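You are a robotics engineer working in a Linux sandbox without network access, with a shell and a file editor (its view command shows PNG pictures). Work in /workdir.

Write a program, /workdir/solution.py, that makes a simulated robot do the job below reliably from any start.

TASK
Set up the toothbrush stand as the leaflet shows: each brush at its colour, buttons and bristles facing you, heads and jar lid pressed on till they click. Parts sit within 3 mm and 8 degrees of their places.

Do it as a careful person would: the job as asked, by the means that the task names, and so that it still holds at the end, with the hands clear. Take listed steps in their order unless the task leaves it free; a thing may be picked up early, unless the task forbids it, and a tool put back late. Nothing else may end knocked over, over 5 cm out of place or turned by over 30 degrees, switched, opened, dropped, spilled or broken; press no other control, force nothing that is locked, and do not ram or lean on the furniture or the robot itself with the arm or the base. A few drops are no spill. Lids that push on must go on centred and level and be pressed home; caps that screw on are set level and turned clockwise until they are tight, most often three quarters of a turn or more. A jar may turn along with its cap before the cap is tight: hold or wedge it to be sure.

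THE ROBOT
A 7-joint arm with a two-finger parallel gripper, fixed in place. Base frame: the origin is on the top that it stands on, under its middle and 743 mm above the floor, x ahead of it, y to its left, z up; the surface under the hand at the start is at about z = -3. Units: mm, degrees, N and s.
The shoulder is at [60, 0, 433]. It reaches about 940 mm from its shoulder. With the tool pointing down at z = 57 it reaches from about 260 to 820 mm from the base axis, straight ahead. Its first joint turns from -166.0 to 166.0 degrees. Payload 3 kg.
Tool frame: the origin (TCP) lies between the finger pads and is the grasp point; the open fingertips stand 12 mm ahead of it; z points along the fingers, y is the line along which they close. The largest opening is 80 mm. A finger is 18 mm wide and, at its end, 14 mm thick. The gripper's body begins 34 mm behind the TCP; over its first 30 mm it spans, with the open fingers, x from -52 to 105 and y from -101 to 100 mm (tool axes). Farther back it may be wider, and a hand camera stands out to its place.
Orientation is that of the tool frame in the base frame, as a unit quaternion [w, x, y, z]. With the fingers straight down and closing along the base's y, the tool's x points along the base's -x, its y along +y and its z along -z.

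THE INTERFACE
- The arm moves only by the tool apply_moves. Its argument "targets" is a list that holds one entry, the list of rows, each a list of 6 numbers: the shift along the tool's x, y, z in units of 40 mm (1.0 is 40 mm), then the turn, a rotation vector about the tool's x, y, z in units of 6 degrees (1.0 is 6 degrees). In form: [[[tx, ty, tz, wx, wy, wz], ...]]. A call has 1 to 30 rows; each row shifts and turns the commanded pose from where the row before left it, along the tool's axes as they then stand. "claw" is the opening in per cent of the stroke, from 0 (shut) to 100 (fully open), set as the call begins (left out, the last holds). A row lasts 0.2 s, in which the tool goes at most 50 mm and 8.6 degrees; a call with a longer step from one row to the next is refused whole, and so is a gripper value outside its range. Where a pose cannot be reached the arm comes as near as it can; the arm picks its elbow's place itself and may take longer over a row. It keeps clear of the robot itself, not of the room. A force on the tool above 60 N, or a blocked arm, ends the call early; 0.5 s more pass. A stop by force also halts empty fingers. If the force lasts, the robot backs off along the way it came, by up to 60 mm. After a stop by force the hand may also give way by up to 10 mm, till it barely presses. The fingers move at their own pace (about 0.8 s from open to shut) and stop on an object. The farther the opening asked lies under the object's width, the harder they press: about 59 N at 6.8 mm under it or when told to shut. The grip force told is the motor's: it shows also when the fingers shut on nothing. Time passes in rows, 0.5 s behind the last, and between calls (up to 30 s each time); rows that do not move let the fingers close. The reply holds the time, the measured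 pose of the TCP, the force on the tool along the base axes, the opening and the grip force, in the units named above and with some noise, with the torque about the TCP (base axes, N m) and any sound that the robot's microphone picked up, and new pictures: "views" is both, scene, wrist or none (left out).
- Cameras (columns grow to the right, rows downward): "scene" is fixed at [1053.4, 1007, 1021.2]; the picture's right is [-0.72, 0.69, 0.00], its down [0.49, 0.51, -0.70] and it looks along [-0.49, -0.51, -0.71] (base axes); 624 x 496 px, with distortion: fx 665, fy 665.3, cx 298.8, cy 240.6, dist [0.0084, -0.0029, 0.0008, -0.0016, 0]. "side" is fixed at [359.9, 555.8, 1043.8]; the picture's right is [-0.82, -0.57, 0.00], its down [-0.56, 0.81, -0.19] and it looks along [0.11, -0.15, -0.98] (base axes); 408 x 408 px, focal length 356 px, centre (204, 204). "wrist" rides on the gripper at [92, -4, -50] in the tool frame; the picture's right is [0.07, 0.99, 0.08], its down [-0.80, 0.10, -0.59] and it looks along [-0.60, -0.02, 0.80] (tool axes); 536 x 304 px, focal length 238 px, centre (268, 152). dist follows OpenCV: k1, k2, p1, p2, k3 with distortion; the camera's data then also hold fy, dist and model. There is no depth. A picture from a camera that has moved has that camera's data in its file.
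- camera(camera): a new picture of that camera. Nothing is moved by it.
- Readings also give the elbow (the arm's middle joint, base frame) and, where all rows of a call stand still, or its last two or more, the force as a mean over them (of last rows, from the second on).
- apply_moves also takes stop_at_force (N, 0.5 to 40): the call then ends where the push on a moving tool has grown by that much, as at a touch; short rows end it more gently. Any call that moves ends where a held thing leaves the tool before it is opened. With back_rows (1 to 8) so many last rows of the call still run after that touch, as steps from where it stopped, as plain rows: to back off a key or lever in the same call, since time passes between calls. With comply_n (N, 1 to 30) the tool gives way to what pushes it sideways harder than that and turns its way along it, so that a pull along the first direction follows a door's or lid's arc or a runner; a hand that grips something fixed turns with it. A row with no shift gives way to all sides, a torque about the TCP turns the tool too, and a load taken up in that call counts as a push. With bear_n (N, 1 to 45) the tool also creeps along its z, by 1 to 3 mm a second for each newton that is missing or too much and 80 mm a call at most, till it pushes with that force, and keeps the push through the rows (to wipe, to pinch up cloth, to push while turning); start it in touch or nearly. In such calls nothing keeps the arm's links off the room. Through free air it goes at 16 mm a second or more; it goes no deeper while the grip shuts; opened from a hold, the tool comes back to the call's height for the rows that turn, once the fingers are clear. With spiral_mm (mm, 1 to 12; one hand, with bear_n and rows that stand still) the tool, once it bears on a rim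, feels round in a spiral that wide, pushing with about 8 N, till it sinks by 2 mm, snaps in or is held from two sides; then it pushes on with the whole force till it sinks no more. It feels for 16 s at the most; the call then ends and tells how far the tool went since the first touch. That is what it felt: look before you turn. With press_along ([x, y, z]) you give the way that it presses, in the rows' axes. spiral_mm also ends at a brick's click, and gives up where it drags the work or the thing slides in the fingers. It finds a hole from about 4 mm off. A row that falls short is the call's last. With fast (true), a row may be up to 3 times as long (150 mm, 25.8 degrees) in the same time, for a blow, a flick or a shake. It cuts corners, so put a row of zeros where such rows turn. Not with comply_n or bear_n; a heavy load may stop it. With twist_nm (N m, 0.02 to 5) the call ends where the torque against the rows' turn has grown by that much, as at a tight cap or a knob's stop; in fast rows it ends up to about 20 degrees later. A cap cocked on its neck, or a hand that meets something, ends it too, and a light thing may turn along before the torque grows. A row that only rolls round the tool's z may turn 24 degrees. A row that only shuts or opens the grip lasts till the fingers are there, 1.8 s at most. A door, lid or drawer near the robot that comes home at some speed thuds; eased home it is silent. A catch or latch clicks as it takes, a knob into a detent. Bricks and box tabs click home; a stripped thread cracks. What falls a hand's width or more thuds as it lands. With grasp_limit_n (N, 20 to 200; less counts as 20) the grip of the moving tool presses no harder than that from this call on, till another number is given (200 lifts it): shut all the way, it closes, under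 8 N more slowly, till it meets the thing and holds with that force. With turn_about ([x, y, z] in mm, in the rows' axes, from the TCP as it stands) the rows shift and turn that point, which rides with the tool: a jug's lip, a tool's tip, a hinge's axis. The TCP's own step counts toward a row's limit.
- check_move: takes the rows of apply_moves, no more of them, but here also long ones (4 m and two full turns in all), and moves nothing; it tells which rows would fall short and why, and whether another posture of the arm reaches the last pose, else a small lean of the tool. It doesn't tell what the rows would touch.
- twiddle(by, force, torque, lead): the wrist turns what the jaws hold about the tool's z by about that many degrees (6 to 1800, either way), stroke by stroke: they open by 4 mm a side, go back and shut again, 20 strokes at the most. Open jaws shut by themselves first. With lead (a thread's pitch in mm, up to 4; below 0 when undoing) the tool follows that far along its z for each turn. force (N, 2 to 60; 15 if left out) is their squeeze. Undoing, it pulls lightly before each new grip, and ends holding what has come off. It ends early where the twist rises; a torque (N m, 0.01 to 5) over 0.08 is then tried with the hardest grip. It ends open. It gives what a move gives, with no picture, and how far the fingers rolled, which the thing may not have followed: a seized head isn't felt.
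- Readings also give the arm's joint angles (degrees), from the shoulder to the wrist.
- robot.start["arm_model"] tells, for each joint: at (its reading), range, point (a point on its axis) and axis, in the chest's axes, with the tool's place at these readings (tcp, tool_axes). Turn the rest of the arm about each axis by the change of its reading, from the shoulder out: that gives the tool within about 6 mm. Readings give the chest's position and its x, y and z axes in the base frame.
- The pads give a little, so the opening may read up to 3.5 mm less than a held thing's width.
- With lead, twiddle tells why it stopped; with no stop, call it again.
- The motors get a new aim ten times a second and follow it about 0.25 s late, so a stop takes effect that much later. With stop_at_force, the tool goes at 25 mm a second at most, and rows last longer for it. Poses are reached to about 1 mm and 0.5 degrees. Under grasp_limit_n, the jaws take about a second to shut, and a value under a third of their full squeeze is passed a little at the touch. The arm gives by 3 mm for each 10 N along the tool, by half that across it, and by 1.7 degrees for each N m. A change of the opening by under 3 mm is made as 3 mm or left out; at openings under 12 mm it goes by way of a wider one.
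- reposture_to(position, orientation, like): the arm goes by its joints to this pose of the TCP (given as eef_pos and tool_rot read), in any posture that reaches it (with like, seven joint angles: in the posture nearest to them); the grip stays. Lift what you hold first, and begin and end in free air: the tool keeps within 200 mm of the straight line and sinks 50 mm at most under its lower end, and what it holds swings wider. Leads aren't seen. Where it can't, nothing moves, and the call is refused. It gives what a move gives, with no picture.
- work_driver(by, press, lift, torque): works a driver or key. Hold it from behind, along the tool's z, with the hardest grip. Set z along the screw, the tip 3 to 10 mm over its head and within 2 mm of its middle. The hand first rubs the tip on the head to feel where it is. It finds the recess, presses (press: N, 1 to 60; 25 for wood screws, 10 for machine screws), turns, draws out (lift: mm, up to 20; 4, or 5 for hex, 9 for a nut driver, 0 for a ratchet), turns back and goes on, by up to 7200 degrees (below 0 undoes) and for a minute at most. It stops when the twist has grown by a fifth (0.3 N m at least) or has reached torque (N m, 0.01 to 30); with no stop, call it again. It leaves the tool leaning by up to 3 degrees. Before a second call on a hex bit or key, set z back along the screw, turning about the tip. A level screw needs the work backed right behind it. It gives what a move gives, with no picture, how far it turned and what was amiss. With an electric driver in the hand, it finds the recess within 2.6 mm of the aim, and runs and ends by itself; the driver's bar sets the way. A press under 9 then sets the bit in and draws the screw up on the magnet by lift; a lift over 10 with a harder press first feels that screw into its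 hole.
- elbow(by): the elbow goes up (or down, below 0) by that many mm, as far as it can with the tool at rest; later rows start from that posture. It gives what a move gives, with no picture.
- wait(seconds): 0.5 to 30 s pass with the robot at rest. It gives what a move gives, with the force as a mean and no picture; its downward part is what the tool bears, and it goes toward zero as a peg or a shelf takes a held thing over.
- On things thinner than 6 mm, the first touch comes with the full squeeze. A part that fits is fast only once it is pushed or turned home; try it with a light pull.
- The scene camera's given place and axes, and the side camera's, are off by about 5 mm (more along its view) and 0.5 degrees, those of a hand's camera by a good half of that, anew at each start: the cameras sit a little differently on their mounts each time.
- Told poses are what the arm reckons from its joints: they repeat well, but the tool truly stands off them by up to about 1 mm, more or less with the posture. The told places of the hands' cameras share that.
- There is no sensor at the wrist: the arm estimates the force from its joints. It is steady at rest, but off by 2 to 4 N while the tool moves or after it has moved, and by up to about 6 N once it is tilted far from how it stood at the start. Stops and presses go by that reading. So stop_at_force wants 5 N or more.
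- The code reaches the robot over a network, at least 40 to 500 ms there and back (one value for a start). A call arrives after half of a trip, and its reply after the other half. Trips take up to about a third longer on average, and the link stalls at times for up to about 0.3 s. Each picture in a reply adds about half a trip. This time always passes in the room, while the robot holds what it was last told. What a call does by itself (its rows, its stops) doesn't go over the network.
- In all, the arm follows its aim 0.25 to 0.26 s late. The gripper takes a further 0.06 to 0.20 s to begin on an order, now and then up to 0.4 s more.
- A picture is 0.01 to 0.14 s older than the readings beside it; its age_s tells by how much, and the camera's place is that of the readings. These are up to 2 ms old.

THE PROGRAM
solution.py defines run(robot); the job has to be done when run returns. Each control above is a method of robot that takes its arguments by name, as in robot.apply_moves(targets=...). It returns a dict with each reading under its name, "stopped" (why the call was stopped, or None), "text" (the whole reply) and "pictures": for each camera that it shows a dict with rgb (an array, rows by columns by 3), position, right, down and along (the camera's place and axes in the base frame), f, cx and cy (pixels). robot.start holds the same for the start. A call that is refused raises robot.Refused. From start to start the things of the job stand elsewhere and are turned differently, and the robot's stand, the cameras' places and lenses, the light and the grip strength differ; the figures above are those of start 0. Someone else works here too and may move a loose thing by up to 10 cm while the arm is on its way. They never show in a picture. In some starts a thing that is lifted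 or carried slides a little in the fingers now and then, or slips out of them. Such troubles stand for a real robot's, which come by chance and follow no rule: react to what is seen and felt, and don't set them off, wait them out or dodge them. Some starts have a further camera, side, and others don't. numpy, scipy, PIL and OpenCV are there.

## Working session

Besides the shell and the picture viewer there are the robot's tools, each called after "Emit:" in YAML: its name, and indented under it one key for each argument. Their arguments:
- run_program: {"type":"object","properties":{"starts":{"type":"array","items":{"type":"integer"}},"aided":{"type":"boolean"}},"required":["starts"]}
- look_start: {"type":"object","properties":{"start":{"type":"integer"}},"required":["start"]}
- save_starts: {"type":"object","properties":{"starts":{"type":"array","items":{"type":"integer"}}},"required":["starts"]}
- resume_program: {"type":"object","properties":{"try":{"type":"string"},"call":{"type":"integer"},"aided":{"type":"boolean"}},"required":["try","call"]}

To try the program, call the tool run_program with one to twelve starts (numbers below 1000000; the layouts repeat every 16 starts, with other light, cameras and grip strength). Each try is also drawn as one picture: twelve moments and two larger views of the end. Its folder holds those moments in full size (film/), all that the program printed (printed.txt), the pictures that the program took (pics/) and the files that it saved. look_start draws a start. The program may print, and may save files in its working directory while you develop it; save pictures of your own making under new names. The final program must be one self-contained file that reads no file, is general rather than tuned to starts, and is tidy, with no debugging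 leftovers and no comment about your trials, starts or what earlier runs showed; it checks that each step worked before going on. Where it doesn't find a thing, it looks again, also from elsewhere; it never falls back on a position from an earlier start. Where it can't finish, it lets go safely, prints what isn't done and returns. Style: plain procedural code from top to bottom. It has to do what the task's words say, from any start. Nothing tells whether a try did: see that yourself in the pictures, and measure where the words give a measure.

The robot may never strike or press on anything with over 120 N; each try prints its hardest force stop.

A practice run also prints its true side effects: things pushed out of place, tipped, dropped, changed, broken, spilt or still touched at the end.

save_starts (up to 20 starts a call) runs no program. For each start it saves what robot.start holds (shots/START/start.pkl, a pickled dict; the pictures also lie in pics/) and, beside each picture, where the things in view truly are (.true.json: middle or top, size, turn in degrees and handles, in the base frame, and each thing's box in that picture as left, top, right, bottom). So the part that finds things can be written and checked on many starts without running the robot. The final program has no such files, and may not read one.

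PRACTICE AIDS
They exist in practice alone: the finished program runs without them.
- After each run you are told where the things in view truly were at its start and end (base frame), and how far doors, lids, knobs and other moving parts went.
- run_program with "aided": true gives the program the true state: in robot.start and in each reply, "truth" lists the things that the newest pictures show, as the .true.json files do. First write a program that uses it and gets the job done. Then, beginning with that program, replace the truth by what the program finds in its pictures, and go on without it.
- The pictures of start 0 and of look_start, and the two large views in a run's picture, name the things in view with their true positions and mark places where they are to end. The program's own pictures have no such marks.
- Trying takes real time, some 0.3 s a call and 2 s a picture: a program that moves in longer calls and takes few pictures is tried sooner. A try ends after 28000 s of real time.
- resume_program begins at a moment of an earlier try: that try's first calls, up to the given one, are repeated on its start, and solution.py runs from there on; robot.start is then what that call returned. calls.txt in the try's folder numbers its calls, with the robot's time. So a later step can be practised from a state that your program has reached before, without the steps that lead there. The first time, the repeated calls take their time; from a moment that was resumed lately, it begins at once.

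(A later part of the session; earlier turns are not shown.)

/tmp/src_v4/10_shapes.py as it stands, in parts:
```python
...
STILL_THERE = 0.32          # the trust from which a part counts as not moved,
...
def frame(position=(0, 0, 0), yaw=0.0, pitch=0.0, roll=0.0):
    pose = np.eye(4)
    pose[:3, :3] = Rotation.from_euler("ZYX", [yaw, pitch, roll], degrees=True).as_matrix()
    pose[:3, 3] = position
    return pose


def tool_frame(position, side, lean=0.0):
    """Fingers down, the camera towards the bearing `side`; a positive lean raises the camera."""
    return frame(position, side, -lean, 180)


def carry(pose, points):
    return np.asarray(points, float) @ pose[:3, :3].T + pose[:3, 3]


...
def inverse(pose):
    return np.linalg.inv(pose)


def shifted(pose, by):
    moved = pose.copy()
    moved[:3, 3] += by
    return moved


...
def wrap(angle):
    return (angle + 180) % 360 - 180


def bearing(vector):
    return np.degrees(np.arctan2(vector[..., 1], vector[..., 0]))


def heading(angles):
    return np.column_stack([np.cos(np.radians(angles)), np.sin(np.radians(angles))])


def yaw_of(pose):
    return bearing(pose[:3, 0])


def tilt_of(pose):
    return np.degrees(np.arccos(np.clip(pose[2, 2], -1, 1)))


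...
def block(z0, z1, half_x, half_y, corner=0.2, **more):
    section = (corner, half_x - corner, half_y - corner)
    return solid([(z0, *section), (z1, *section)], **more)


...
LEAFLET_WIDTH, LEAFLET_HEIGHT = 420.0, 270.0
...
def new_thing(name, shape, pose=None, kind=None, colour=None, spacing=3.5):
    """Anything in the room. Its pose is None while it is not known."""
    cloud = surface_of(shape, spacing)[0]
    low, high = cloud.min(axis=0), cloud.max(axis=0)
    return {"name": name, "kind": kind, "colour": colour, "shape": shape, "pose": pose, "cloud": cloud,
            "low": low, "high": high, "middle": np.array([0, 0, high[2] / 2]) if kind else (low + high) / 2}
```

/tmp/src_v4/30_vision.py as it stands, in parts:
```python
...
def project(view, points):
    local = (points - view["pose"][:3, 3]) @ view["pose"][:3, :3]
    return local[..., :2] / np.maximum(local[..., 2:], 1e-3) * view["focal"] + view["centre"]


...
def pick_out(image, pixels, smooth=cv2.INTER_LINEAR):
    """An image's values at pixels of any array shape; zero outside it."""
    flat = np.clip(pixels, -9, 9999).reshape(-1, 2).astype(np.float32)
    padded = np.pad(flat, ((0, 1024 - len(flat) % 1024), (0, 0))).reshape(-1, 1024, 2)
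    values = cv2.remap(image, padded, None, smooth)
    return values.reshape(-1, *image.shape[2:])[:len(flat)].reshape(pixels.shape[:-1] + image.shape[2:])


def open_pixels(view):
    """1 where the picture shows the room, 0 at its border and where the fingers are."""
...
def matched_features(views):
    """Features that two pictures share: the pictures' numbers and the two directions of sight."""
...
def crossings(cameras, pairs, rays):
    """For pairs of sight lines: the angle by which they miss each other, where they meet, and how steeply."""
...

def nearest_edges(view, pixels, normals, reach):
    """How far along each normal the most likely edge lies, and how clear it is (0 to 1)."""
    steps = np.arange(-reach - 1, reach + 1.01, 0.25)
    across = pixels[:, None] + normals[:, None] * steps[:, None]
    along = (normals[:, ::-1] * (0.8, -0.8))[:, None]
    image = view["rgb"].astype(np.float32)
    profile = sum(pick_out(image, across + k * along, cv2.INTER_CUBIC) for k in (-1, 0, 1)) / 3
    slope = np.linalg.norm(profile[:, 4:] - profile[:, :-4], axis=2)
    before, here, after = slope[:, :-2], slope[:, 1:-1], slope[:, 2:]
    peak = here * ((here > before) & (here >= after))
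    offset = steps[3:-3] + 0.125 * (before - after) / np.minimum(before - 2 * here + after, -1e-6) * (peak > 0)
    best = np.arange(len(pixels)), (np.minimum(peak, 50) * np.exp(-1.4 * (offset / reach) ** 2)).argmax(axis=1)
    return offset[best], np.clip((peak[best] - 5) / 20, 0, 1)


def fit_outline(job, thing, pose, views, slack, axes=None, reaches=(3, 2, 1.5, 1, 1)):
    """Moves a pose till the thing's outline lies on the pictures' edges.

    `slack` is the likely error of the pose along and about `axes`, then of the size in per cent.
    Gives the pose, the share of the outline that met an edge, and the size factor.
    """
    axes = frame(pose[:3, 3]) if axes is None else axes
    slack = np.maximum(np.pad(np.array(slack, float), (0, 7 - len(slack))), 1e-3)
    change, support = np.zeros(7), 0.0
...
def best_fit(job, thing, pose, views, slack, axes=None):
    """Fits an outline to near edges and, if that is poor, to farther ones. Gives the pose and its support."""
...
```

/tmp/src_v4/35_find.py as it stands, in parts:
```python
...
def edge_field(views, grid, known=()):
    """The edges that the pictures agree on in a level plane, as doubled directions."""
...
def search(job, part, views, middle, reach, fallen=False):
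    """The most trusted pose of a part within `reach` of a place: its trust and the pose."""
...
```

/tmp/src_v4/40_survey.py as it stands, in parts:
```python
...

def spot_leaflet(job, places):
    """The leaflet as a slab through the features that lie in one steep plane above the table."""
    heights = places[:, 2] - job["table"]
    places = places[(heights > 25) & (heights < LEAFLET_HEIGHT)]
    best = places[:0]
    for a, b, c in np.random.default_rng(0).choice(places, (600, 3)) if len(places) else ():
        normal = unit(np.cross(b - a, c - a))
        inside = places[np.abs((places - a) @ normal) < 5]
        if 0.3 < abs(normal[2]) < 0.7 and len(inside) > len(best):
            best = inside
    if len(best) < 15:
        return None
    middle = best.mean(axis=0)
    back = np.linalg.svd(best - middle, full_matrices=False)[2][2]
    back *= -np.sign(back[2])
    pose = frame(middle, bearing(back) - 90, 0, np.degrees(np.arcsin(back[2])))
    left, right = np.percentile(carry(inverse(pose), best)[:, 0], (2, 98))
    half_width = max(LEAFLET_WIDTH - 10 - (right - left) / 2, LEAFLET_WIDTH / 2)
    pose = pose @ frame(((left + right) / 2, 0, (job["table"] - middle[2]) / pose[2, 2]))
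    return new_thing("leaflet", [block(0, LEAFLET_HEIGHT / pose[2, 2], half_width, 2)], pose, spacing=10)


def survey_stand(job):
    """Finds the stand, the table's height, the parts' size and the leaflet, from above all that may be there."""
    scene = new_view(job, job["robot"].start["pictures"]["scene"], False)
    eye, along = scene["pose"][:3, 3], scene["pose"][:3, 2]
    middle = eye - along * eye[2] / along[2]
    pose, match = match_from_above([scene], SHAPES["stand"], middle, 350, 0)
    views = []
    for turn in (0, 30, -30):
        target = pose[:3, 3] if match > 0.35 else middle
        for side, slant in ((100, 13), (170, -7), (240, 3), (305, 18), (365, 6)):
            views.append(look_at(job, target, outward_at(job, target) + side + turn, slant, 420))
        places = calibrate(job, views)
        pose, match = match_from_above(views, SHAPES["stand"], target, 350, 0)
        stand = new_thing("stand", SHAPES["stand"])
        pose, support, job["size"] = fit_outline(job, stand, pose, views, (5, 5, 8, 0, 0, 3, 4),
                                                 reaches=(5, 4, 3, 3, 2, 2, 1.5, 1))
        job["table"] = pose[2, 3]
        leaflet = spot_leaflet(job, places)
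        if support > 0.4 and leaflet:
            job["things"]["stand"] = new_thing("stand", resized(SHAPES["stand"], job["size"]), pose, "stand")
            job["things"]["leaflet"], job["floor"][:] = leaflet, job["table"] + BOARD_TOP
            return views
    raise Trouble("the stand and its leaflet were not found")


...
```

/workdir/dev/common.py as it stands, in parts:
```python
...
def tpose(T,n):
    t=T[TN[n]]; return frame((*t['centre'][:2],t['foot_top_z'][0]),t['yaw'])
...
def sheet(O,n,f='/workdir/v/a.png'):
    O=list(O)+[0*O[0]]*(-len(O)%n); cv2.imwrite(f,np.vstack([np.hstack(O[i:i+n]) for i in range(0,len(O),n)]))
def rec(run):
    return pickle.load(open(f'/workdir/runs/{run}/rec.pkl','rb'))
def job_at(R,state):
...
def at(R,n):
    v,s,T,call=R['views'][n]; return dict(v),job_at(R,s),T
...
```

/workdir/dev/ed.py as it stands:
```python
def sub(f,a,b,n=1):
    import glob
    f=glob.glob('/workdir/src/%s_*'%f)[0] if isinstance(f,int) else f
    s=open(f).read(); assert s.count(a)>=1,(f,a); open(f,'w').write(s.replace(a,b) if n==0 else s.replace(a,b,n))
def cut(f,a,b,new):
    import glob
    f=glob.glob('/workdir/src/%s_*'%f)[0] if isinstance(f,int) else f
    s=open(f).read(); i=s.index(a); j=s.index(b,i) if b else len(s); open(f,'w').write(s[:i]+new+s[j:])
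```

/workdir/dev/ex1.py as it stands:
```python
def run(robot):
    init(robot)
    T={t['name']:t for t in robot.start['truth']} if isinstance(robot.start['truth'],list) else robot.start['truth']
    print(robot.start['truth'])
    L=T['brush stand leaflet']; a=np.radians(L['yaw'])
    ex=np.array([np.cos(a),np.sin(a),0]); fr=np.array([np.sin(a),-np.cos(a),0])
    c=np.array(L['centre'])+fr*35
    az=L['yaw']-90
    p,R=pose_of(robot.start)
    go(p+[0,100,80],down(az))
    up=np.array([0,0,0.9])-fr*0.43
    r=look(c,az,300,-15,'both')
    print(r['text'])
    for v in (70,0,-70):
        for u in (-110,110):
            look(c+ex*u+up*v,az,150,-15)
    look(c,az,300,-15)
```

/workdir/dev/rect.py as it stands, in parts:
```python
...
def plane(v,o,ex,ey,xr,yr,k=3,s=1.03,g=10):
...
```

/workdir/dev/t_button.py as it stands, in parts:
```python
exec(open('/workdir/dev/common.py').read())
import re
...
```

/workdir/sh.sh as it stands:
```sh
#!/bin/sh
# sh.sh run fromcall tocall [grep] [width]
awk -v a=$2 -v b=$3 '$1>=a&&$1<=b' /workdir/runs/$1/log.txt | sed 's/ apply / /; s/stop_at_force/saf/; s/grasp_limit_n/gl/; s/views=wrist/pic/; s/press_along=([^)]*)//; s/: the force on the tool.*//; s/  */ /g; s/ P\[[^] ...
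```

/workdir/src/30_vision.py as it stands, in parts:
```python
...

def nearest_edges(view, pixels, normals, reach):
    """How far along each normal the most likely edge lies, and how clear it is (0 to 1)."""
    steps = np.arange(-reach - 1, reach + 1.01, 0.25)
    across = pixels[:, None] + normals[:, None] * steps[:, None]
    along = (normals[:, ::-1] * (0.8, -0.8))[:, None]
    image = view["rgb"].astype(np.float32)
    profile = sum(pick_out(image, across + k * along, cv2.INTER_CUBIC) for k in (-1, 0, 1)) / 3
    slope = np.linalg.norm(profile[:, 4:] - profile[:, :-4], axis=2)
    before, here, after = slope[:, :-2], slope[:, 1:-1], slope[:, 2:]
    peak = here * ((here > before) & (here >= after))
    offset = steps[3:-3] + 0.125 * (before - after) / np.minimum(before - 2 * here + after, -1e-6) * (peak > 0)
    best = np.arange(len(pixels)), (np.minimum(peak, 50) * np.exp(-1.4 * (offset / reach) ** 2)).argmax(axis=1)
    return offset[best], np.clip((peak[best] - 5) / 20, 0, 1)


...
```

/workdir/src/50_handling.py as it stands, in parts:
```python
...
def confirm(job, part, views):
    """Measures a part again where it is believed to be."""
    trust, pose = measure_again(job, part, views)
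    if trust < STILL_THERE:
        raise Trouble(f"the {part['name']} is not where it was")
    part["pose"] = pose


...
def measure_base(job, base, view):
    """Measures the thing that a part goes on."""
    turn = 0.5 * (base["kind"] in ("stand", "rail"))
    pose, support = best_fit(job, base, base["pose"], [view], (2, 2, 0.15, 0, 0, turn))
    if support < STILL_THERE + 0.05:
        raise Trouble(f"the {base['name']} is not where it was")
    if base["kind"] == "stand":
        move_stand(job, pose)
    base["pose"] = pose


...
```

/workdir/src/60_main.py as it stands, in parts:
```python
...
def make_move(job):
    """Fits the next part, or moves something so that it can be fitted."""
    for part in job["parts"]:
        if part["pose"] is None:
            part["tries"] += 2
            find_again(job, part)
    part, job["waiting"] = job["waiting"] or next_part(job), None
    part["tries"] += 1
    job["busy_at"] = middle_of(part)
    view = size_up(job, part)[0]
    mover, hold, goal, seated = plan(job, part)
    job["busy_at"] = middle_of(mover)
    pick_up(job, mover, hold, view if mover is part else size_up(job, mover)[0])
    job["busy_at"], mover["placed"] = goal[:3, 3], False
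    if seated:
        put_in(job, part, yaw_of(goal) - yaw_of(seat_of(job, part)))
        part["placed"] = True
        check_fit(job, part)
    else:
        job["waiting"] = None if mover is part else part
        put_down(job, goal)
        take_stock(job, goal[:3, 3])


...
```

```bash
cd /workdir && cat > /tmp/d.py <<'E'
exec(open('/workdir/dev/common.py').read())
O=[]
for run in ('016_start33','018_start54','019_start63','019_start61','019_start50','019_start58'):
    R=rec(run); job=job_at(R,R['states'][0][3]); V=[dict(x[0]) for x in R['views'][:14] if x[0]['on_hand']]; L=job['things']['leaflet']
    g=carry(L['pose'],np.stack(np.meshgrid(np.arange(-400,401,2.),0,np.arange(-20,340,2.),indexing='ij'),-1)[:,0].transpose(1,0,2))
    f=edge_field(V,g)
    im=sum(pick_out(v['rgb']*open_pixels(v)[...,None],project(v,g)) for v in V)/(sum(pick_out(open_pixels(v),project(v,g)) for v in V)[...,None]+1e-3)
    O+=[np.uint8(im[::-1,:,::-1]),np.uint8(np.clip(128+200*f[::-1,:,:1].repeat(3,2),0,255))]
sheet(O,4)
E
python /tmp/d.py
```

```text
(no output)
```

View /workdir/v/a.png

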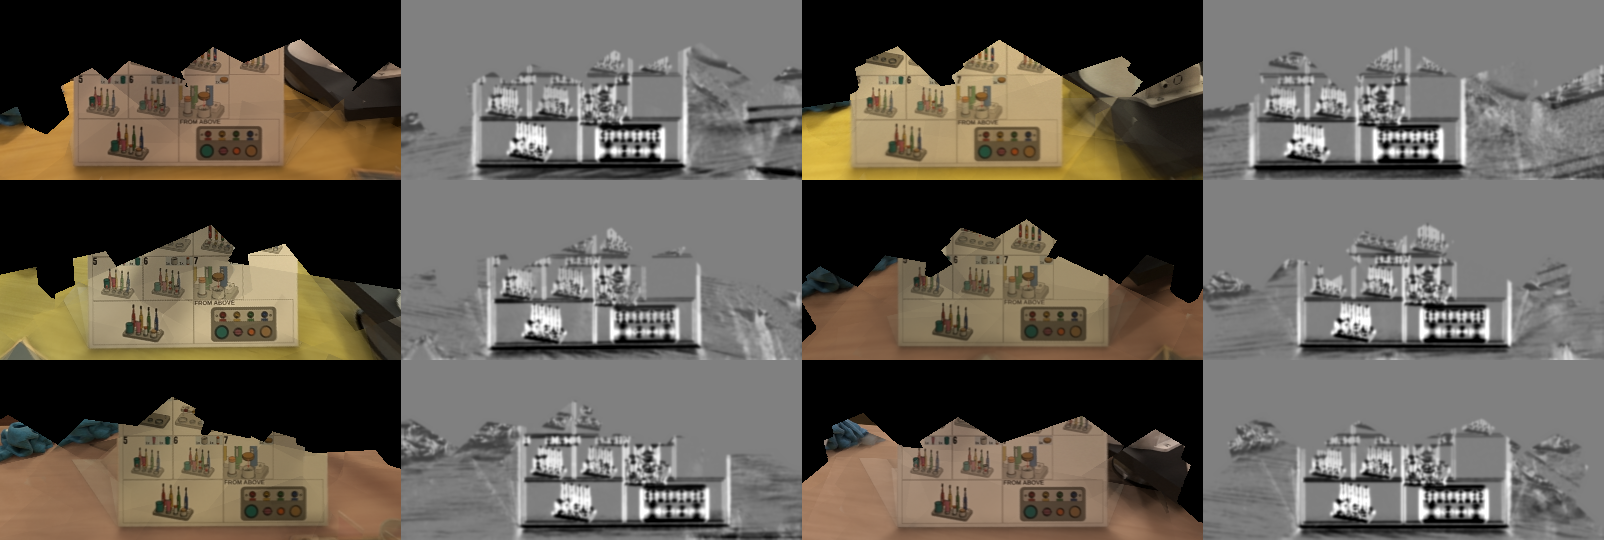

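```bash
cd /workdir && cat > /tmp/e.py <<'E'
exec(open('/workdir/dev/ed.py').read())
sub(40,'''def spot_leaflet(job, places):
    """The leaflet as a slab through the features that lie in one steep plane above the table."""''','''def spot_leaflet(job, views, places):
    """The leaflet: a slab through the features that lie in one steep plane, with its sides where edges run up that plane."""''')
sub(40,'''    left, right = np.percentile(carry(inverse(pose), best)[:, 0], (2, 98))
    half_width = max(LEAFLET_WIDTH - 10 - (right - left) / 2, LEAFLET_WIDTH / 2)
    pose = pose @ frame(((left + right) / 2, 0, (job["table"] - middle[2]) / pose[2, 2]))
    return new_thing("leaflet", [block(0, LEAFLET_HEIGHT / pose[2, 2], half_width, 2)], pose, spacing=10)
''','''    pose = pose @ frame((0, 0, (job["table"] - middle[2]) / pose[2, 2]))
    across = np.arange(-460, 461, 2)
    grid = carry(pose, [[(x, 0, z) for x in across] for z in range(4, 170, 2)])
    upright = edge_field(views, grid)[..., 0].mean(axis=0)
    lines = np.array([np.interp(across + side * LEAFLET_WIDTH / 2, across, upright) for side in (-1, 0, 1)])
    match = (lines.sum(axis=0) + lines.min(axis=0)) * (np.abs(across) < LEAFLET_WIDTH / 2)
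    shape = [block(0, LEAFLET_HEIGHT / pose[2, 2], LEAFLET_WIDTH / 2 + (6 if match.max() > 0.7 else 150), 2)]
    return new_thing("leaflet", shape, pose @ frame((across[match.argmax()], 0, 0)), spacing=10)
''')
sub(40,'spot_leaflet(job, places)','spot_leaflet(job, views, places)')
E
python /tmp/e.py; cat > dev/t_leaf.py <<'E'
exec(open('/workdir/dev/common.py').read())
src=open('/workdir/src/40_survey.py').read(); i=src.index('def spot_leaflet'); exec(src[i:src.index('def survey_stand')].replace("    shape = [","    k=match.argmax(); print('%.2f/%.2f'%(match.max(),match[np.abs(across-across[k])>25].max()),end=' ')\n    shape = ["))
for d in sorted(glob.glob('/workdir/runs/01[6-9]_*'))[int(sys.argv[1])::2]:
    run=os.path.basename(d)
    if not os.path.exists(d+'/rec.pkl'): continue
    R=rec(run); job=job_at(R,R['states'][0][3]); T=R['views'][-1][2].get('brush stand leaflet'); print(run,end=' ')
    for n in (5,14):
        V=[dict(x[0]) for x in R['views'][:n] if x[0]['on_hand']]
        pairs,rays=matched_features(V); miss,places,st=crossings(np.array([v['pose'] for v in V]),pairs,rays)
        L=spot_leaflet(job,V,places[(np.abs(miss)*238<.7)&(st>.15)])
        print(carry(inverse(L['pose']),T['centre'])[:2].round(),round(wrap(yaw_of(L['pose'])-T['yaw'])),end=' | ') if T else 0
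    print()
E
python dev/t_leaf.py 0 > /tmp/o0 & python dev/t_leaf.py 1 > /tmp/o1; wait; cat /tmp/o0 /tmp/o1
```

```text
016_start32 1.96/0.93 [-1. 19.] -1 | 1.55/0.64 [-0. 19.] -1 | 
016_start35 1.87/0.93 [ 1. 19.] -1 | 1.55/0.79 [ 1. 19.] -1 | 
016_start40 2.20/1.07 [ 0. 19.] 0 | 1.69/0.79 [ 1. 19.] 0 | 
017_start33 1.64/0.89 [ 0. 18.] 0 | 1.52/0.74 [-1. 17.] 1 | 
017_start38 1.03/0.75 [-0. 18.] 0 | 0.83/0.27 [ 1. 20.] 0 | 
017_start45 1.99/1.06 [-1. 19.] 0 | 1.64/0.76 [ 1. 19.] 0 | 
018_start51 2.03/1.13 [ 1. 19.] -1 | 1.64/0.80 [ 0. 19.] -1 | 
018_start57 1.94/1.09 [-0. 19.] 0 | 1.81/0.96 [ 0. 19.] 0 | 
019_start52 2.14/0.99 [ 1. 20.] -1 | 1.57/0.68 [-1. 20.] -1 | 
019_start55 1.89/0.92 [ 1. 18.] 0 | 1.79/0.80 [-1. 18.] 0 | 
019_start58 1.67/0.80 1.40/0.68 
019_start60 1.88/0.97 [ 1. 18.] 0 | 1.54/0.78 [-1. 18.] 0 | 
019_start62 1.84/0.90 [-1. 19.] 0 | 1.43/0.69 [-0. 19.] 0 | 
016_start33 1.67/0.95 [ 1. 18.] 0 | 1.52/0.66 [ 0. 19.] 0 | 
016_start36 1.92/0.88 [-1. 19.] -1 | 1.64/0.74 [ 0. 19.] -1 | 
016_start44 1.84/0.94 [-1. 19.] 0 | 1.48/0.80 [ 0. 19.] 0 | 
017_start35 1.86/0.91 [ 2. 19.] -1 | 1.52/0.76 [ 2. 19.] -1 | 
017_start41 1.74/0.95 [-1. 21.] 0 | 1.54/0.78 [-1. 21.] 0 | 
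018_start48 1.63/0.81 [-0. 20.] 0 | 1.27/0.68 [-1. 20.] 0 | 
018_start54 1.78/0.99 [ 1. 21.] 0 | 1.44/0.66 [ 1. 21.] 0 | 
019_start50 1.60/0.72 [-0. 19.] 0 | 1.40/0.59 [ 1. 20.] 0 | 
019_start53 1.70/0.81 [-1. 20.] 0 | 1.39/0.58 [-1. 21.] 0 | 
019_start56 2.27/1.05 [-0. 19.] -1 | 1.76/0.80 [ 1. 19.] -1 | 
019_start59 2.05/1.00 [ 1. 20.] 0 | 1.69/0.82 [ 1. 20.] 0 | 
019_start61 1.87/0.98 [-1. 19.] 0 | 1.51/0.74 [ 1. 19.] 0 | 
019_start63 1.92/0.88 [-1. 20.] 0 | 1.50/0.72 [-1. 20.] 0 | 
```

```bash
cd /workdir && sed -i 's/match.max() > 0.7 else/match.max() > 1 else/' src/40_survey.py && cat > dev/t_grain.py <<'E'
exec(open('/workdir/dev/common.py').read())
import re
src=open('/workdir/src/30_vision.py').read(); i=src.index('def nearest_edges'); exec(src[i:src.index('def fit_outline')].replace("np.clip((peak[best] - 5) / 20, 0, 1)","np.clip((peak[best]/F[0](view['g']) - 1) / 4, 0, 1)"))
F=[None]; FS=[lambda g:5,lambda g:1.5+1.2*g,lambda g:0.5+1.5*g]; rng=np.random.default_rng(0)
for run in ['019_start61','019_start52','017_start33','019_start53','017_start41','018_start54'][int(sys.argv[1])::2]:
    R=rec(run); L=open(f'/workdir/runs/{run}/log.txt').read(); E=re.findall(r'fit ([a-z ]+) \(v(\d+)\)',L); res={}
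    E=[e for e in E if e[0]=='stand'][:9]+[E[i] for i in rng.permutation(len(E))[:22] if E[i][0]!='stand']
    for name,n in E:
        v,job,T=at(R,int(n)); th=job['things'][name]
        if th['pose'] is None or tilt_of(th['pose'])>5 or np.linalg.norm((tpose(T,name)-th['pose'])[:3,3])>5: continue
        v['g']=g=np.median(np.linalg.norm(np.diff(cv2.blur(np.float32(v['rgb']),(1,3)),axis=1),axis=2))
        off=shifted(th['pose'],np.r_[heading([rng.uniform(0,360)])[0]*rng.uniform(20,50),0]); row=[]
        for F[0] in FS: row+=[best_fit(job,th,p,[v],(2,2,.15,0,0,.5))[1] for p in (th['pose'],off)]
        res.setdefault(name=='stand',[]).append(row)
    for k,r in res.items():
        r=np.array(r); print(run,'g%.1f'%g,'stand' if k else 'parts',' | '.join('true %.2f %.2f false %.2f %.2f'%(r[:,2*j].min(),np.median(r[:,2*j]),np.median(r[:,2*j+1]),r[:,2*j+1].max()) for j in range(3)))
E
python dev/t_grain.py 0 > /tmp/o0 & python dev/t_grain.py 1 > /tmp/o1; wait; cat /tmp/o0 /tmp/o1
```

```text
019_start61 g1.0 stand true 0.29 0.41 false 0.10 0.19 | true 0.40 0.50 false 0.10 0.25 | true 0.44 0.53 false 0.18 0.29
019_start61 g1.0 parts true 0.39 0.70 false 0.07 0.31 | true 0.48 0.77 false 0.13 0.34 | true 0.54 0.79 false 0.15 0.37
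017_start33 g1.2 stand true 0.63 0.70 false 0.08 0.20 | true 0.66 0.75 false 0.15 0.27 | true 0.67 0.77 false 0.22 0.31
017_start33 g1.2 parts true 0.64 0.84 false 0.14 0.79 | true 0.71 0.85 false 0.21 0.79 | true 0.70 0.86 false 0.24 0.78
017_start41 g3.1 stand true 0.53 0.62 false 0.18 0.22 | true 0.51 0.60 false 0.16 0.19 | true 0.51 0.60 false 0.16 0.19
017_start41 g3.1 parts true 0.47 0.84 false 0.23 0.41 | true 0.45 0.85 false 0.20 0.42 | true 0.45 0.84 false 0.21 0.44
019_start52 g1.9 stand true 0.48 0.58 false 0.11 0.25 | true 0.55 0.61 false 0.16 0.28 | true 0.58 0.63 false 0.19 0.32
019_start52 g1.9 parts true 0.64 0.84 false 0.18 0.64 | true 0.58 0.85 false 0.22 0.65 | true 0.61 0.85 false 0.24 0.62
019_start53 g3.2 stand true 0.67 0.75 false 0.27 0.36 | true 0.67 0.75 false 0.27 0.37 | true 0.68 0.75 false 0.27 0.38
019_start53 g3.2 parts true 0.75 0.93 false 0.29 0.54 | true 0.71 0.93 false 0.28 0.53 | true 0.72 0.93 false 0.29 0.53
018_start54 g2.5 stand true 0.57 0.68 false 0.22 0.29 | true 0.57 0.70 false 0.25 0.31 | true 0.58 0.70 false 0.27 0.34
018_start54 g2.5 parts true 0.59 0.79 false 0.16 0.40 | true 0.57 0.80 false 0.18 0.43 | true 0.60 0.81 false 0.20 0.44
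```

```bash
cd /workdir && cat > /tmp/e.py <<'E'
exec(open('/workdir/dev/ed.py').read())
sub(30,'''def nearest_edges(view''','''def grain_of(view):
    """The step between two pixels that a picture's grain alone may cause."""
    if "grain" not in view:
        steps = np.diff(cv2.blur(np.float32(view["rgb"]), (1, 3)), axis=1)
        view["grain"] = 0.5 + 1.5 * np.median(np.linalg.norm(steps, axis=2))
    return view["grain"]


def nearest_edges(view''')
sub(30,'np.clip((peak[best] - 5) / 20, 0, 1)','np.interp(peak[best] / grain_of(view), (1, 5), (0, 1))')
sub(50,'''    if trust < STILL_THERE:
''','''    if trust < job["least_trust"]:
''')
sub(50,'if support < STILL_THERE + 0.05:','if support < job["least_trust"] + 0.05:')
sub(60,'''    part["tries"] += 1
''','''    job["least_trust"] = STILL_THERE * max(0.85 ** part["tries"], 0.5)    # a later try follows a look from three sides
    part["tries"] += 1
''')
E
python /tmp/e.py; grep -E 'fit (stand|rail) |/lower|put_in [a-z]' runs/019_start60/log.txt | sed 's/  */ /g; s/P\[[^]]*\] -> //' | cut -c1-100 | head -24; echo; grep -E '/lower|put_in [a-z]|push_on' runs/019_start59/log.txt | sed 's/  */ /g; s/P\[.*//; s/ [0-9]* .lower -> / /' | tr -d '\n'
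```

```text
 32 fit rail (v14) P[392.2 477.5 7.0 y51.2 t0.0] 0.62 TRUE[392 479 8 y51 t0]
 34 fit rail (v15) P[392.5 477.8 7.0 y51.2 t0.1] 0.93 TRUE[392 479 8 y51 t0]
 34 fit rail (v14 v15) P[392.5 477.8 7.0 y51.2 t0.2] 0.83 TRUE[392 479 8 y51 t0]
 38 put_in rail 0.00 P[392.7 478.9 37.4 y51.2 t0.4]
 40 fit rail (v16) P[451.0 144.5 60.1 y118.0 t0.1] 0.90 TRUE[452 145 61 y118 t0]
 40 fit stand (v16) P[481.1 160.9 -2.9 y118.0 t0.0] 0.62 TRUE[482 161 -1 y118 t0]
 45 /lower -> 1.55
 47 check_fit rail P[450.4 144.6 13.0 y118.0 t0.0]
 48 fit rail (v17) P[450.1 145.0 13.3 y118.0 t0.2] 0.76 TRUE[451 144 16 y118 t0]
 57 put_in blue handle 0.00 P[603.5 -70.0 36.5 y43.1 t0.2]
 59 fit rail (v20) P[450.3 143.2 13.6 y117.8 t0.2] 0.92 TRUE[451 144 16 y118 t0]
 63 /lower -> -0.14
 76 put_in green handle 0.00 P[591.3 0.5 36.5 y137.4 t0.3]
 78 fit rail (v24) P[450.7 143.5 13.6 y117.8 t0.2] 0.97 TRUE[452 144 16 y118 t0]
 83 /lower -> 0.33
 96 put_in yellow handle 0.00 P[677.5 -138.1 36.6 y-81.5 t0.4]
 100 fit rail (v28) P[451.0 144.5 13.6 y118.0 t0.2] 0.97 TRUE[452 145 16 y118 t0]
 105 /lower -> 13.50
 111 /lower -> 15.20
 113 fit rail (v29) P[450.9 144.4 13.6 y118.0 t0.2] 0.97 TRUE[452 144 16 y118 t0]
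 116 /lower -> 0.27
 131 put_in red handle 0.00 P[648.0 -93.4 36.5 y9.3 t0.3]
 133 fit rail (v34) P[450.8 144.3 13.6 y117.9 t0.2] 0.88 TRUE[452 144 16 y118 t0]
 138 /lower -> 0.71

 39 put_in rail 0.00  20.87 21.97 1.08 74 put_in blue handle 0.00  0.33 93 put_in red handle 0.00  0.42 113 put_in yellow handle 0.00  0.68 135 put_in green handle 0.00  0.28 165 put_in green handle 0.00  0.60 186 put_in green head 0.00  5.66 205 put_in red head 0.00  4.86 225 put_in blue head 0.00  4.72 245 put_in yellow head 0.00  5.36 265 put_in cup -80.00  7.55 12.25 5.85 305 put_in tube 0.00  1.15 325 put_in jar -150.00  8.69 11.29 8.67 9.47 9.97 10.07 8.87 5.47 387 put_in timer -180.00  0.50 404 put_in lid -150.00  4.22 5.72 1.38
```

```bash
cd /workdir && grep -E 'fit (stand|jar|cup|lid) |/lower|put_in [a-z]' runs/019_start60/log.txt | sed 's/  */ /g; s/P\[[^]]*\] -> //' | awk '$1>225' | cut -c1-100 | head -30; echo; ./sh.sh 019_start59 39 44 'fit'; ./sh.sh 019_start59 265 295 'fit|lower|bear|stopped' 130;  ./sh.sh 019_start59 325 380 'fit|lower ->|bear|put_in' 130
```

```text
 229 fit cup (v52) P[244.4 516.7 6.1 y11.3 t0.0] 0.83 TRUE[244 518 8 y176 t0]
 229 fit jar (v52) P[353.1 548.0 6.6 y-0.1 t0.0] 0.98 TRUE[353 549 8 y67 t0]
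 232 fit cup (v53) P[243.9 516.1 6.1 y11.3 t0.0] 0.71 TRUE[244 518 8 y176 t0]
 232 fit cup (v52 v53) P[244.0 516.4 6.3 y11.3 t0.1] 0.76 TRUE[244 518 8 y176 t0]
 236 put_in cup -210.00 P[244.1 516.6 37.1 y11.3 t0.1]
 239 fit cup (v54) P[548.4 94.7 49.5 y-91.8 t0.9] 0.53 TRUE[550 97 51 y73 t0]
 239 fit stand (v54) P[480.9 160.0 -2.7 y118.0 t0.0] 0.66 TRUE[482 161 -1 y118 t0]
 244 /lower -> 1.47
 246 check_fit cup P[550.2 95.5 13.2 y-92.0 t0.0]
 247 fit cup (v55) P[549.6 95.9 13.3 y-92.0 t0.1] 0.54 TRUE[552 97 16 y73 t0]
 249 fit jar (v56) P[353.5 548.3 6.6 y-0.1 t0.0] 0.94 TRUE[353 549 8 y67 t0]
 261 put_in tube 0.00 P[302.8 463.1 37.0 y4.9 t0.1]
 263 fit stand (v58) P[481.4 160.1 -2.9 y117.9 t0.0] 0.69 TRUE[482 161 -1 y118 t0]
 268 /lower -> 1.17
 274 fit jar (v60) P[353.5 548.3 6.6 y-0.1 t0.0] 0.95 TRUE[353 549 8 y67 t0]
 274 fit lid (v60) P[384.8 618.1 6.4 y0.0 t0.0] 0.64 TRUE[384 619 8 y-149 t0]
 280 put_in timer -160.00 P[312.4 572.9 37.3 y-2.3 t0.2]
 282 fit stand (v62) P[481.2 159.1 -2.5 y117.8 t0.0] 0.52 TRUE[482 161 -1 y118 t0]
 285 /lower -> 0.91
 290 fit jar (v64) P[353.3 548.7 6.6 y-0.1 t0.0] 0.96 TRUE[353 549 8 y67 t0]
 290 fit lid (v64) P[384.4 618.3 6.4 y0.0 t0.0] 0.60 TRUE[384 619 8 y-149 t0]
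 292 fit jar (v65) P[352.4 547.9 6.7 y-0.1 t0.1] 0.63 TRUE[353 549 8 y67 t0]
 292 fit jar (v64 v65) P[353.2 548.4 7.0 y-0.1 t0.3] 0.72 TRUE[353 549 8 y67 t0]
 296 put_in jar -90.00 P[354.6 548.4 37.0 y-0.1 t0.3]
 298 fit jar (v66) P[465.3 251.8 49.8 y28.1 t0.2] 0.72 TRUE[466 253 51 y95 t0]
 298 fit stand (v66) P[481.5 159.2 -2.1 y118.0 t0.0] 0.50 TRUE[482 161 -1 y118 t0]
 301 /lower -> 1.04
 303 check_fit jar P[466.7 252.7 13.8 y28.0 t0.0]
 304 fit jar (v67) P[465.9 251.9 13.8 y28.0 t0.0] 0.51 TRUE[467 254 16 y95 t0]
 306 fit lid (v68) P[384.2 617.8 6.4 y0.0 t0.0] 0.67 TRUE[384 619 8 y-149 t0]

 41 fit rail (v16) P[463.2 147.6 57.9 y145.6 t0.0] -> P[463.1 147.4 57.5 y145.8 t0.5] 0.74 TRUE[464 147 58 y146 t0]
 41 fit stand (v16) P[482.9 176.2 -3.7 y145.9 t0.0] -> P[482.5 176.9 -3.7 y145.9 t0.0] 0.57 TRUE[483 176 -3 y146 t0]
 267 fit cup (v61) P[572.4 152.3 48.6 y66.1 t0.3] -> P[571.8 151.4 48.6 y66.1 t0.2] 0.72 TRUE[572 152 48 y-92 t0]
 267 fit stand (v61) P[482.8 176.1 -3.7 y145.9 t0.0] -> P[483.0 176.1 -3.3 y146.0 t0.0] 0.69 TRUE[483 176 -3 y146 t0]
 267 lower P[573.6 151.9 12.4 y66.0 t0.0] 10.04
 272 . n19 saf=6 p[575.2 153.4 75.6] F[ 0.4 -2.2 -0.1] gap52.9 g16 stopped in row 6
 272 /lower -> 7.55
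 273 lower P[577.6 151.9 12.4 y66.0 t0.0] 10.04
 278 . n19 saf=6 p[579.4 152.4 80.3] F[ 0.5 -1.3 -1.1] gap52.9 g16 stopped in row 4
 278 /lower -> 12.25
 280 fit cup (v62) P[577.4 152.2 35.9 y66.2 t0.1] -> P[576.3 152.1 35.9 y66.2 t1.0] 0.59 TRUE[578 152 38 y-92 t0]
 280 fit stand (v62) P[483.0 176.1 -3.3 y146.0 t0.0] -> P[483.1 176.4 -3.2 y146.0 t0.0] 0.71 TRUE[483 176 -3 y146 t0]
 280 lower P[573.8 152.1 12.6 y66.0 t0.0] 10.04
 285 . n20 saf=6 p[577.5 153.3 76.2] F[ 0.5 -1.2 -0.2] gap52.9 g16 stopped in row 8
 285 /lower -> 5.85
 286 . n6 bear_n=12 p[577.2 153.5 69.8] F[-5.7 -3.6 12.4] gap52.9 g16 
 287 . n6 bear_n=3 p[577.2 153.5 69.8] F[-0.9 -1.7 3.2] gap52.9 g16 
 289 check_fit cup P[573.8 152.1 12.6 y66.0 t0.0]
 290 fit cup (v63) P[573.8 152.1 12.6 y66.0 t0.0] -> P[572.6 152.7 12.9 y66.0 t0.1] 0.73 TRUE[574 152 13 y-92 t0]
 290 /check_fit -> None TRUE[574 152 13 y-92 t0]
 293 fit tube (v64) P[277.0 376.0 6.5 y168.5 t0.0] -> P[276.6 375.5 6.5 y169.0 t0.0] 0.69 TRUE[277 376 6 y169 t0]
 293 fit timer (v64) P[252.6 503.7 6.2 y-29.7 t0.0] -> P[252.4 503.4 6.2 y-29.7 t0.0] 0.86 TRUE[253 504 6 y138 t0]
 293 fit jar (v64) P[288.4 436.8 5.9 y0.0 t0.0] -> P[288.0 436.6 5.9 y0.0 t0.0] 0.98 TRUE[289 437 6 y48 t0]
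 293 fit lid (v64) P[315.8 533.1 5.8 y0.0 t0.0] -> P[315.4 533.0 5.9 y0.0 t0.0] 0.91 TRUE[316 534 6 y-68 t0]
 295 fit tube (v65) P[276.6 375.5 6.5 y169.0 t0.0] -> P[277.1 376.0 6.6 y168.7 t0.1] 0.74 TRUE[277 376 6 y169 t0]
 295 fit tube (v64 v65) P[277.1 376.0 6.6 y168.7 t0.1] -> P[277.1 376.0 6.7 y169.0 t0.1] 0.73 TRUE[277 376 6 y169 t0]
 325 put_in jar -150.00 P[287.5 437.4 35.4 y0.0 t0.4]
 327 fit jar (v70) P[426.9 251.6 46.3 y-3.8 t0.3] -> P[426.4 249.8 46.3 y-3.8 t0.4] 0.74 TRUE[428 252 47 y44 t0]
 327 fit stand (v70) P[482.9 176.4 -3.3 y146.0 t0.0] -> P[482.9 176.6 -2.9 y146.0 t0.0] 0.62 TRUE[483 176 -3 y146 t0]
 331 /lower -> 8.69
 337 /lower -> 11.29
 339 fit jar (v71) P[430.6 251.4 38.1 y-4.1 t0.2] -> P[430.3 251.7 38.1 y-4.1 t0.3] 0.72 TRUE[432 254 38 y43 t0]
 339 fit stand (v71) P[482.9 176.6 -2.9 y146.0 t0.0] -> P[482.9 176.8 -2.6 y145.9 t0.0] 0.58 TRUE[483 176 -3 y146 t0]
 344 /lower -> 8.67
 350 /lower -> 9.47
 356 /lower -> 9.97
 362 /lower -> 10.07
 368 /lower -> 8.87
 374 /lower -> 5.47
 375 . n6 bear_n=12 p[426.6 251.7 52.1] F[-3.6 -4.7 13.6] gap40.5 g27 
 376 . n6 bear_n=3 p[426.6 251.7 52.2] F[-0.4 -1.9 1.9] gap40.5 g26 
 378 /put_in -> None TRUE[427 252 13 y43 t0]
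 378 check_fit jar P[426.6 251.8 13.1 y-4.1 t0.0]
 379 fit jar (v72) P[426.6 251.8 13.1 y-4.1 t0.0] -> P[426.7 252.6 13.1 y-4.1 t0.0] 0.67 TRUE[427 252 13 y43 t0]
 379 /check_fit -> None TRUE[427 252 13 y43 t0]
```

```bash
cd /workdir && ./sh.sh 019_start60 306 340 'plan|fit jar|fit lid|lower ->|bear|put_in|stopped|click' 150 | tail -16; cat > dev/t_rel.py <<'E'
exec(open('/workdir/dev/common.py').read())
import re
P=r'P\[(\S+) (\S+) (\S+) y\S+ t\S+\]'; pat=re.compile(r'fit ([a-z ]+) \(v(\d+)\) '+P+' -> '+P+r' (\S+) TRUE\[(\S+) (\S+) (\S+) ')
res={}
for d in sorted(glob.glob('/workdir/runs/'+sys.argv[1])):
    if not os.path.exists(d+'/rec.pkl'): continue
    R=rec(os.path.basename(d)); L=open(d+'/log.txt').read().split('\n')
    for i,l in enumerate(L):
        if '/measure_grip' in l:
            a,b=pat.search(L[i-1]),pat.search(L[i+1])
            if not(a and b): continue
            A,B=(np.array(m.groups()[2:],float) for m in (a,b)); tool=R['views'][int(a[2])][0]['tool']; ax=tool_frame((0,0,0),bearing(tool[:3,1])+90)[:3,:3]
            k=a[1].split()[-1]
            if abs(A[2]-A[9])>4: continue
            res.setdefault(k,[]).append([(A[0:3]-A[7:10])@ax,(A[3:6]-A[7:10])@ax,(B[0:3]-B[7:10])@ax,(B[3:6]-B[7:10])@ax])
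for k,r in res.items():
    r=np.array(r); print('%-7s n%2d'%(k,len(r)),' | '.join('%s x%+.1f±%.2f y%+.1f±%.2f'%(n,e[:,0].mean(),e[:,0].std(),e[:,1].mean(),e[:,1].std()) for n,e in (('pp',r[:,0]-r[:,2]),('pf',r[:,0]-r[:,3]),('ff',r[:,1]-r[:,3]),('half',(r[:,0]+r[:,1])/2-r[:,3]))))
E
python dev/t_rel.py '01[6-9]_*'
```

```text
 319 /lower -> 2.46
 320 . n6 bear_n=14 p[468. 253.3 68.5] F[-2.9 -3. 13.9] gap39.5 g51 
 321 . n6 bear_n=22 p[469.1 254.4 68.5] F[-1.8 -4. 16.9] gap39.5 g51 
 322 . n6 bear_n=30 p[469.3 254.5 68.4] F[-6.6 -5.2 33.7] gap39.5 g51 
 323 . n6 bear_n=38 p[470.6 255.1 68.2] F[-6.1 -5.3 37.2] gap39.5 g51 
 324 . n6 bear_n=45 p[471.2 256. 68.1] F[-7.4 -5.7 46.3] gap39.5 g51 
 326 . n6 bear_n=3 p[469.1 254.4 69.1] F[2. 0.7 3.9] gap39.5 g52 
 331 . n12 saf=6 p[465.2 248.3 79.9] F[-2.4 0.4 2.3] gap0.0 g39 stopped in row 12
 332 . n6 bear_n=14 p[465.9 248.8 79.5] F[-4.2 -1. 14.7] gap0.0 g39 
 333 . n6 bear_n=22 p[466.2 248.9 79.3] F[-7. -3. 23.4] gap0.0 g39 
 334 . n6 bear_n=30 p[467.7 249.8 78.6] F[-7.3 -4.7 30.2] gap0.0 g40 
 335 . n6 bear_n=38 p[468.4 250.6 78.2] F[-5.9 -3.5 33.1] gap0.0 g38 heard: snap
 336 . n6 bear_n=3 p[466.3 249. 78.9] F[-0.5 1. 3.9] gap0.0 g39 
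 338 /put_in -> None TRUE[474 259 49 y-168 t0]
 338 check_fit lid P[467.1 252.9 47.7 y-22.0 t0.0]
 339 fit lid (v71) P[467.1 252.9 47.7 y-22.0 t0.0] -> P[473.5 256.9 47.8 y-22.0 t0.0] 0.56 TRUE[474 259 49 y-168 t0]
rail    n25 pp x-0.2±0.57 y+0.0±0.59 | pf x+0.1±0.50 y+0.2±0.49 | ff x+0.1±0.47 y+0.2±0.43 | half x+0.1±0.46 y+0.2±0.44
handle  n105 pp x+0.2±0.82 y+0.1±0.81 | pf x+0.4±0.69 y+0.0±0.63 | ff x-0.5±0.61 y-0.1±0.62 | half x-0.0±0.55 y-0.0±0.51
head    n94 pp x+0.4±1.02 y+0.0±1.77 | pf x+0.8±1.35 y-0.0±2.09 | ff x+0.5±1.33 y+0.0±1.29 | half x+0.7±1.32 y-0.0±1.66
cup     n24 pp x+0.3±0.53 y+0.0±0.58 | pf x+0.1±0.59 y+0.1±0.42 | ff x-0.2±0.78 y+0.3±0.51 | half x-0.1±0.64 y+0.2±0.42
tube    n22 pp x+0.3±0.61 y+0.3±0.78 | pf x+0.4±0.56 y+0.3±0.74 | ff x-1.1±1.42 y+0.3±0.80 | half x-0.3±0.88 y+0.3±0.74
jar     n33 pp x-0.1±1.12 y-0.0±0.46 | pf x-0.1±1.14 y-0.0±0.45 | ff x-1.2±1.49 y+0.0±0.42 | half x-0.7±1.24 y+0.0±0.41
timer   n26 pp x-0.1±0.73 y+0.1±0.55 | pf x-0.0±0.64 y-0.2±0.47 | ff x-0.7±1.21 y-0.3±0.54 | half x-0.3±0.85 y-0.2±0.46
lid     n20 pp x+0.2±0.62 y-0.0±0.51 | pf x+0.0±0.49 y-0.0±0.37 | ff x-0.0±0.97 y+0.0±0.46 | half x-0.0±0.66 y-0.0±0.40
```

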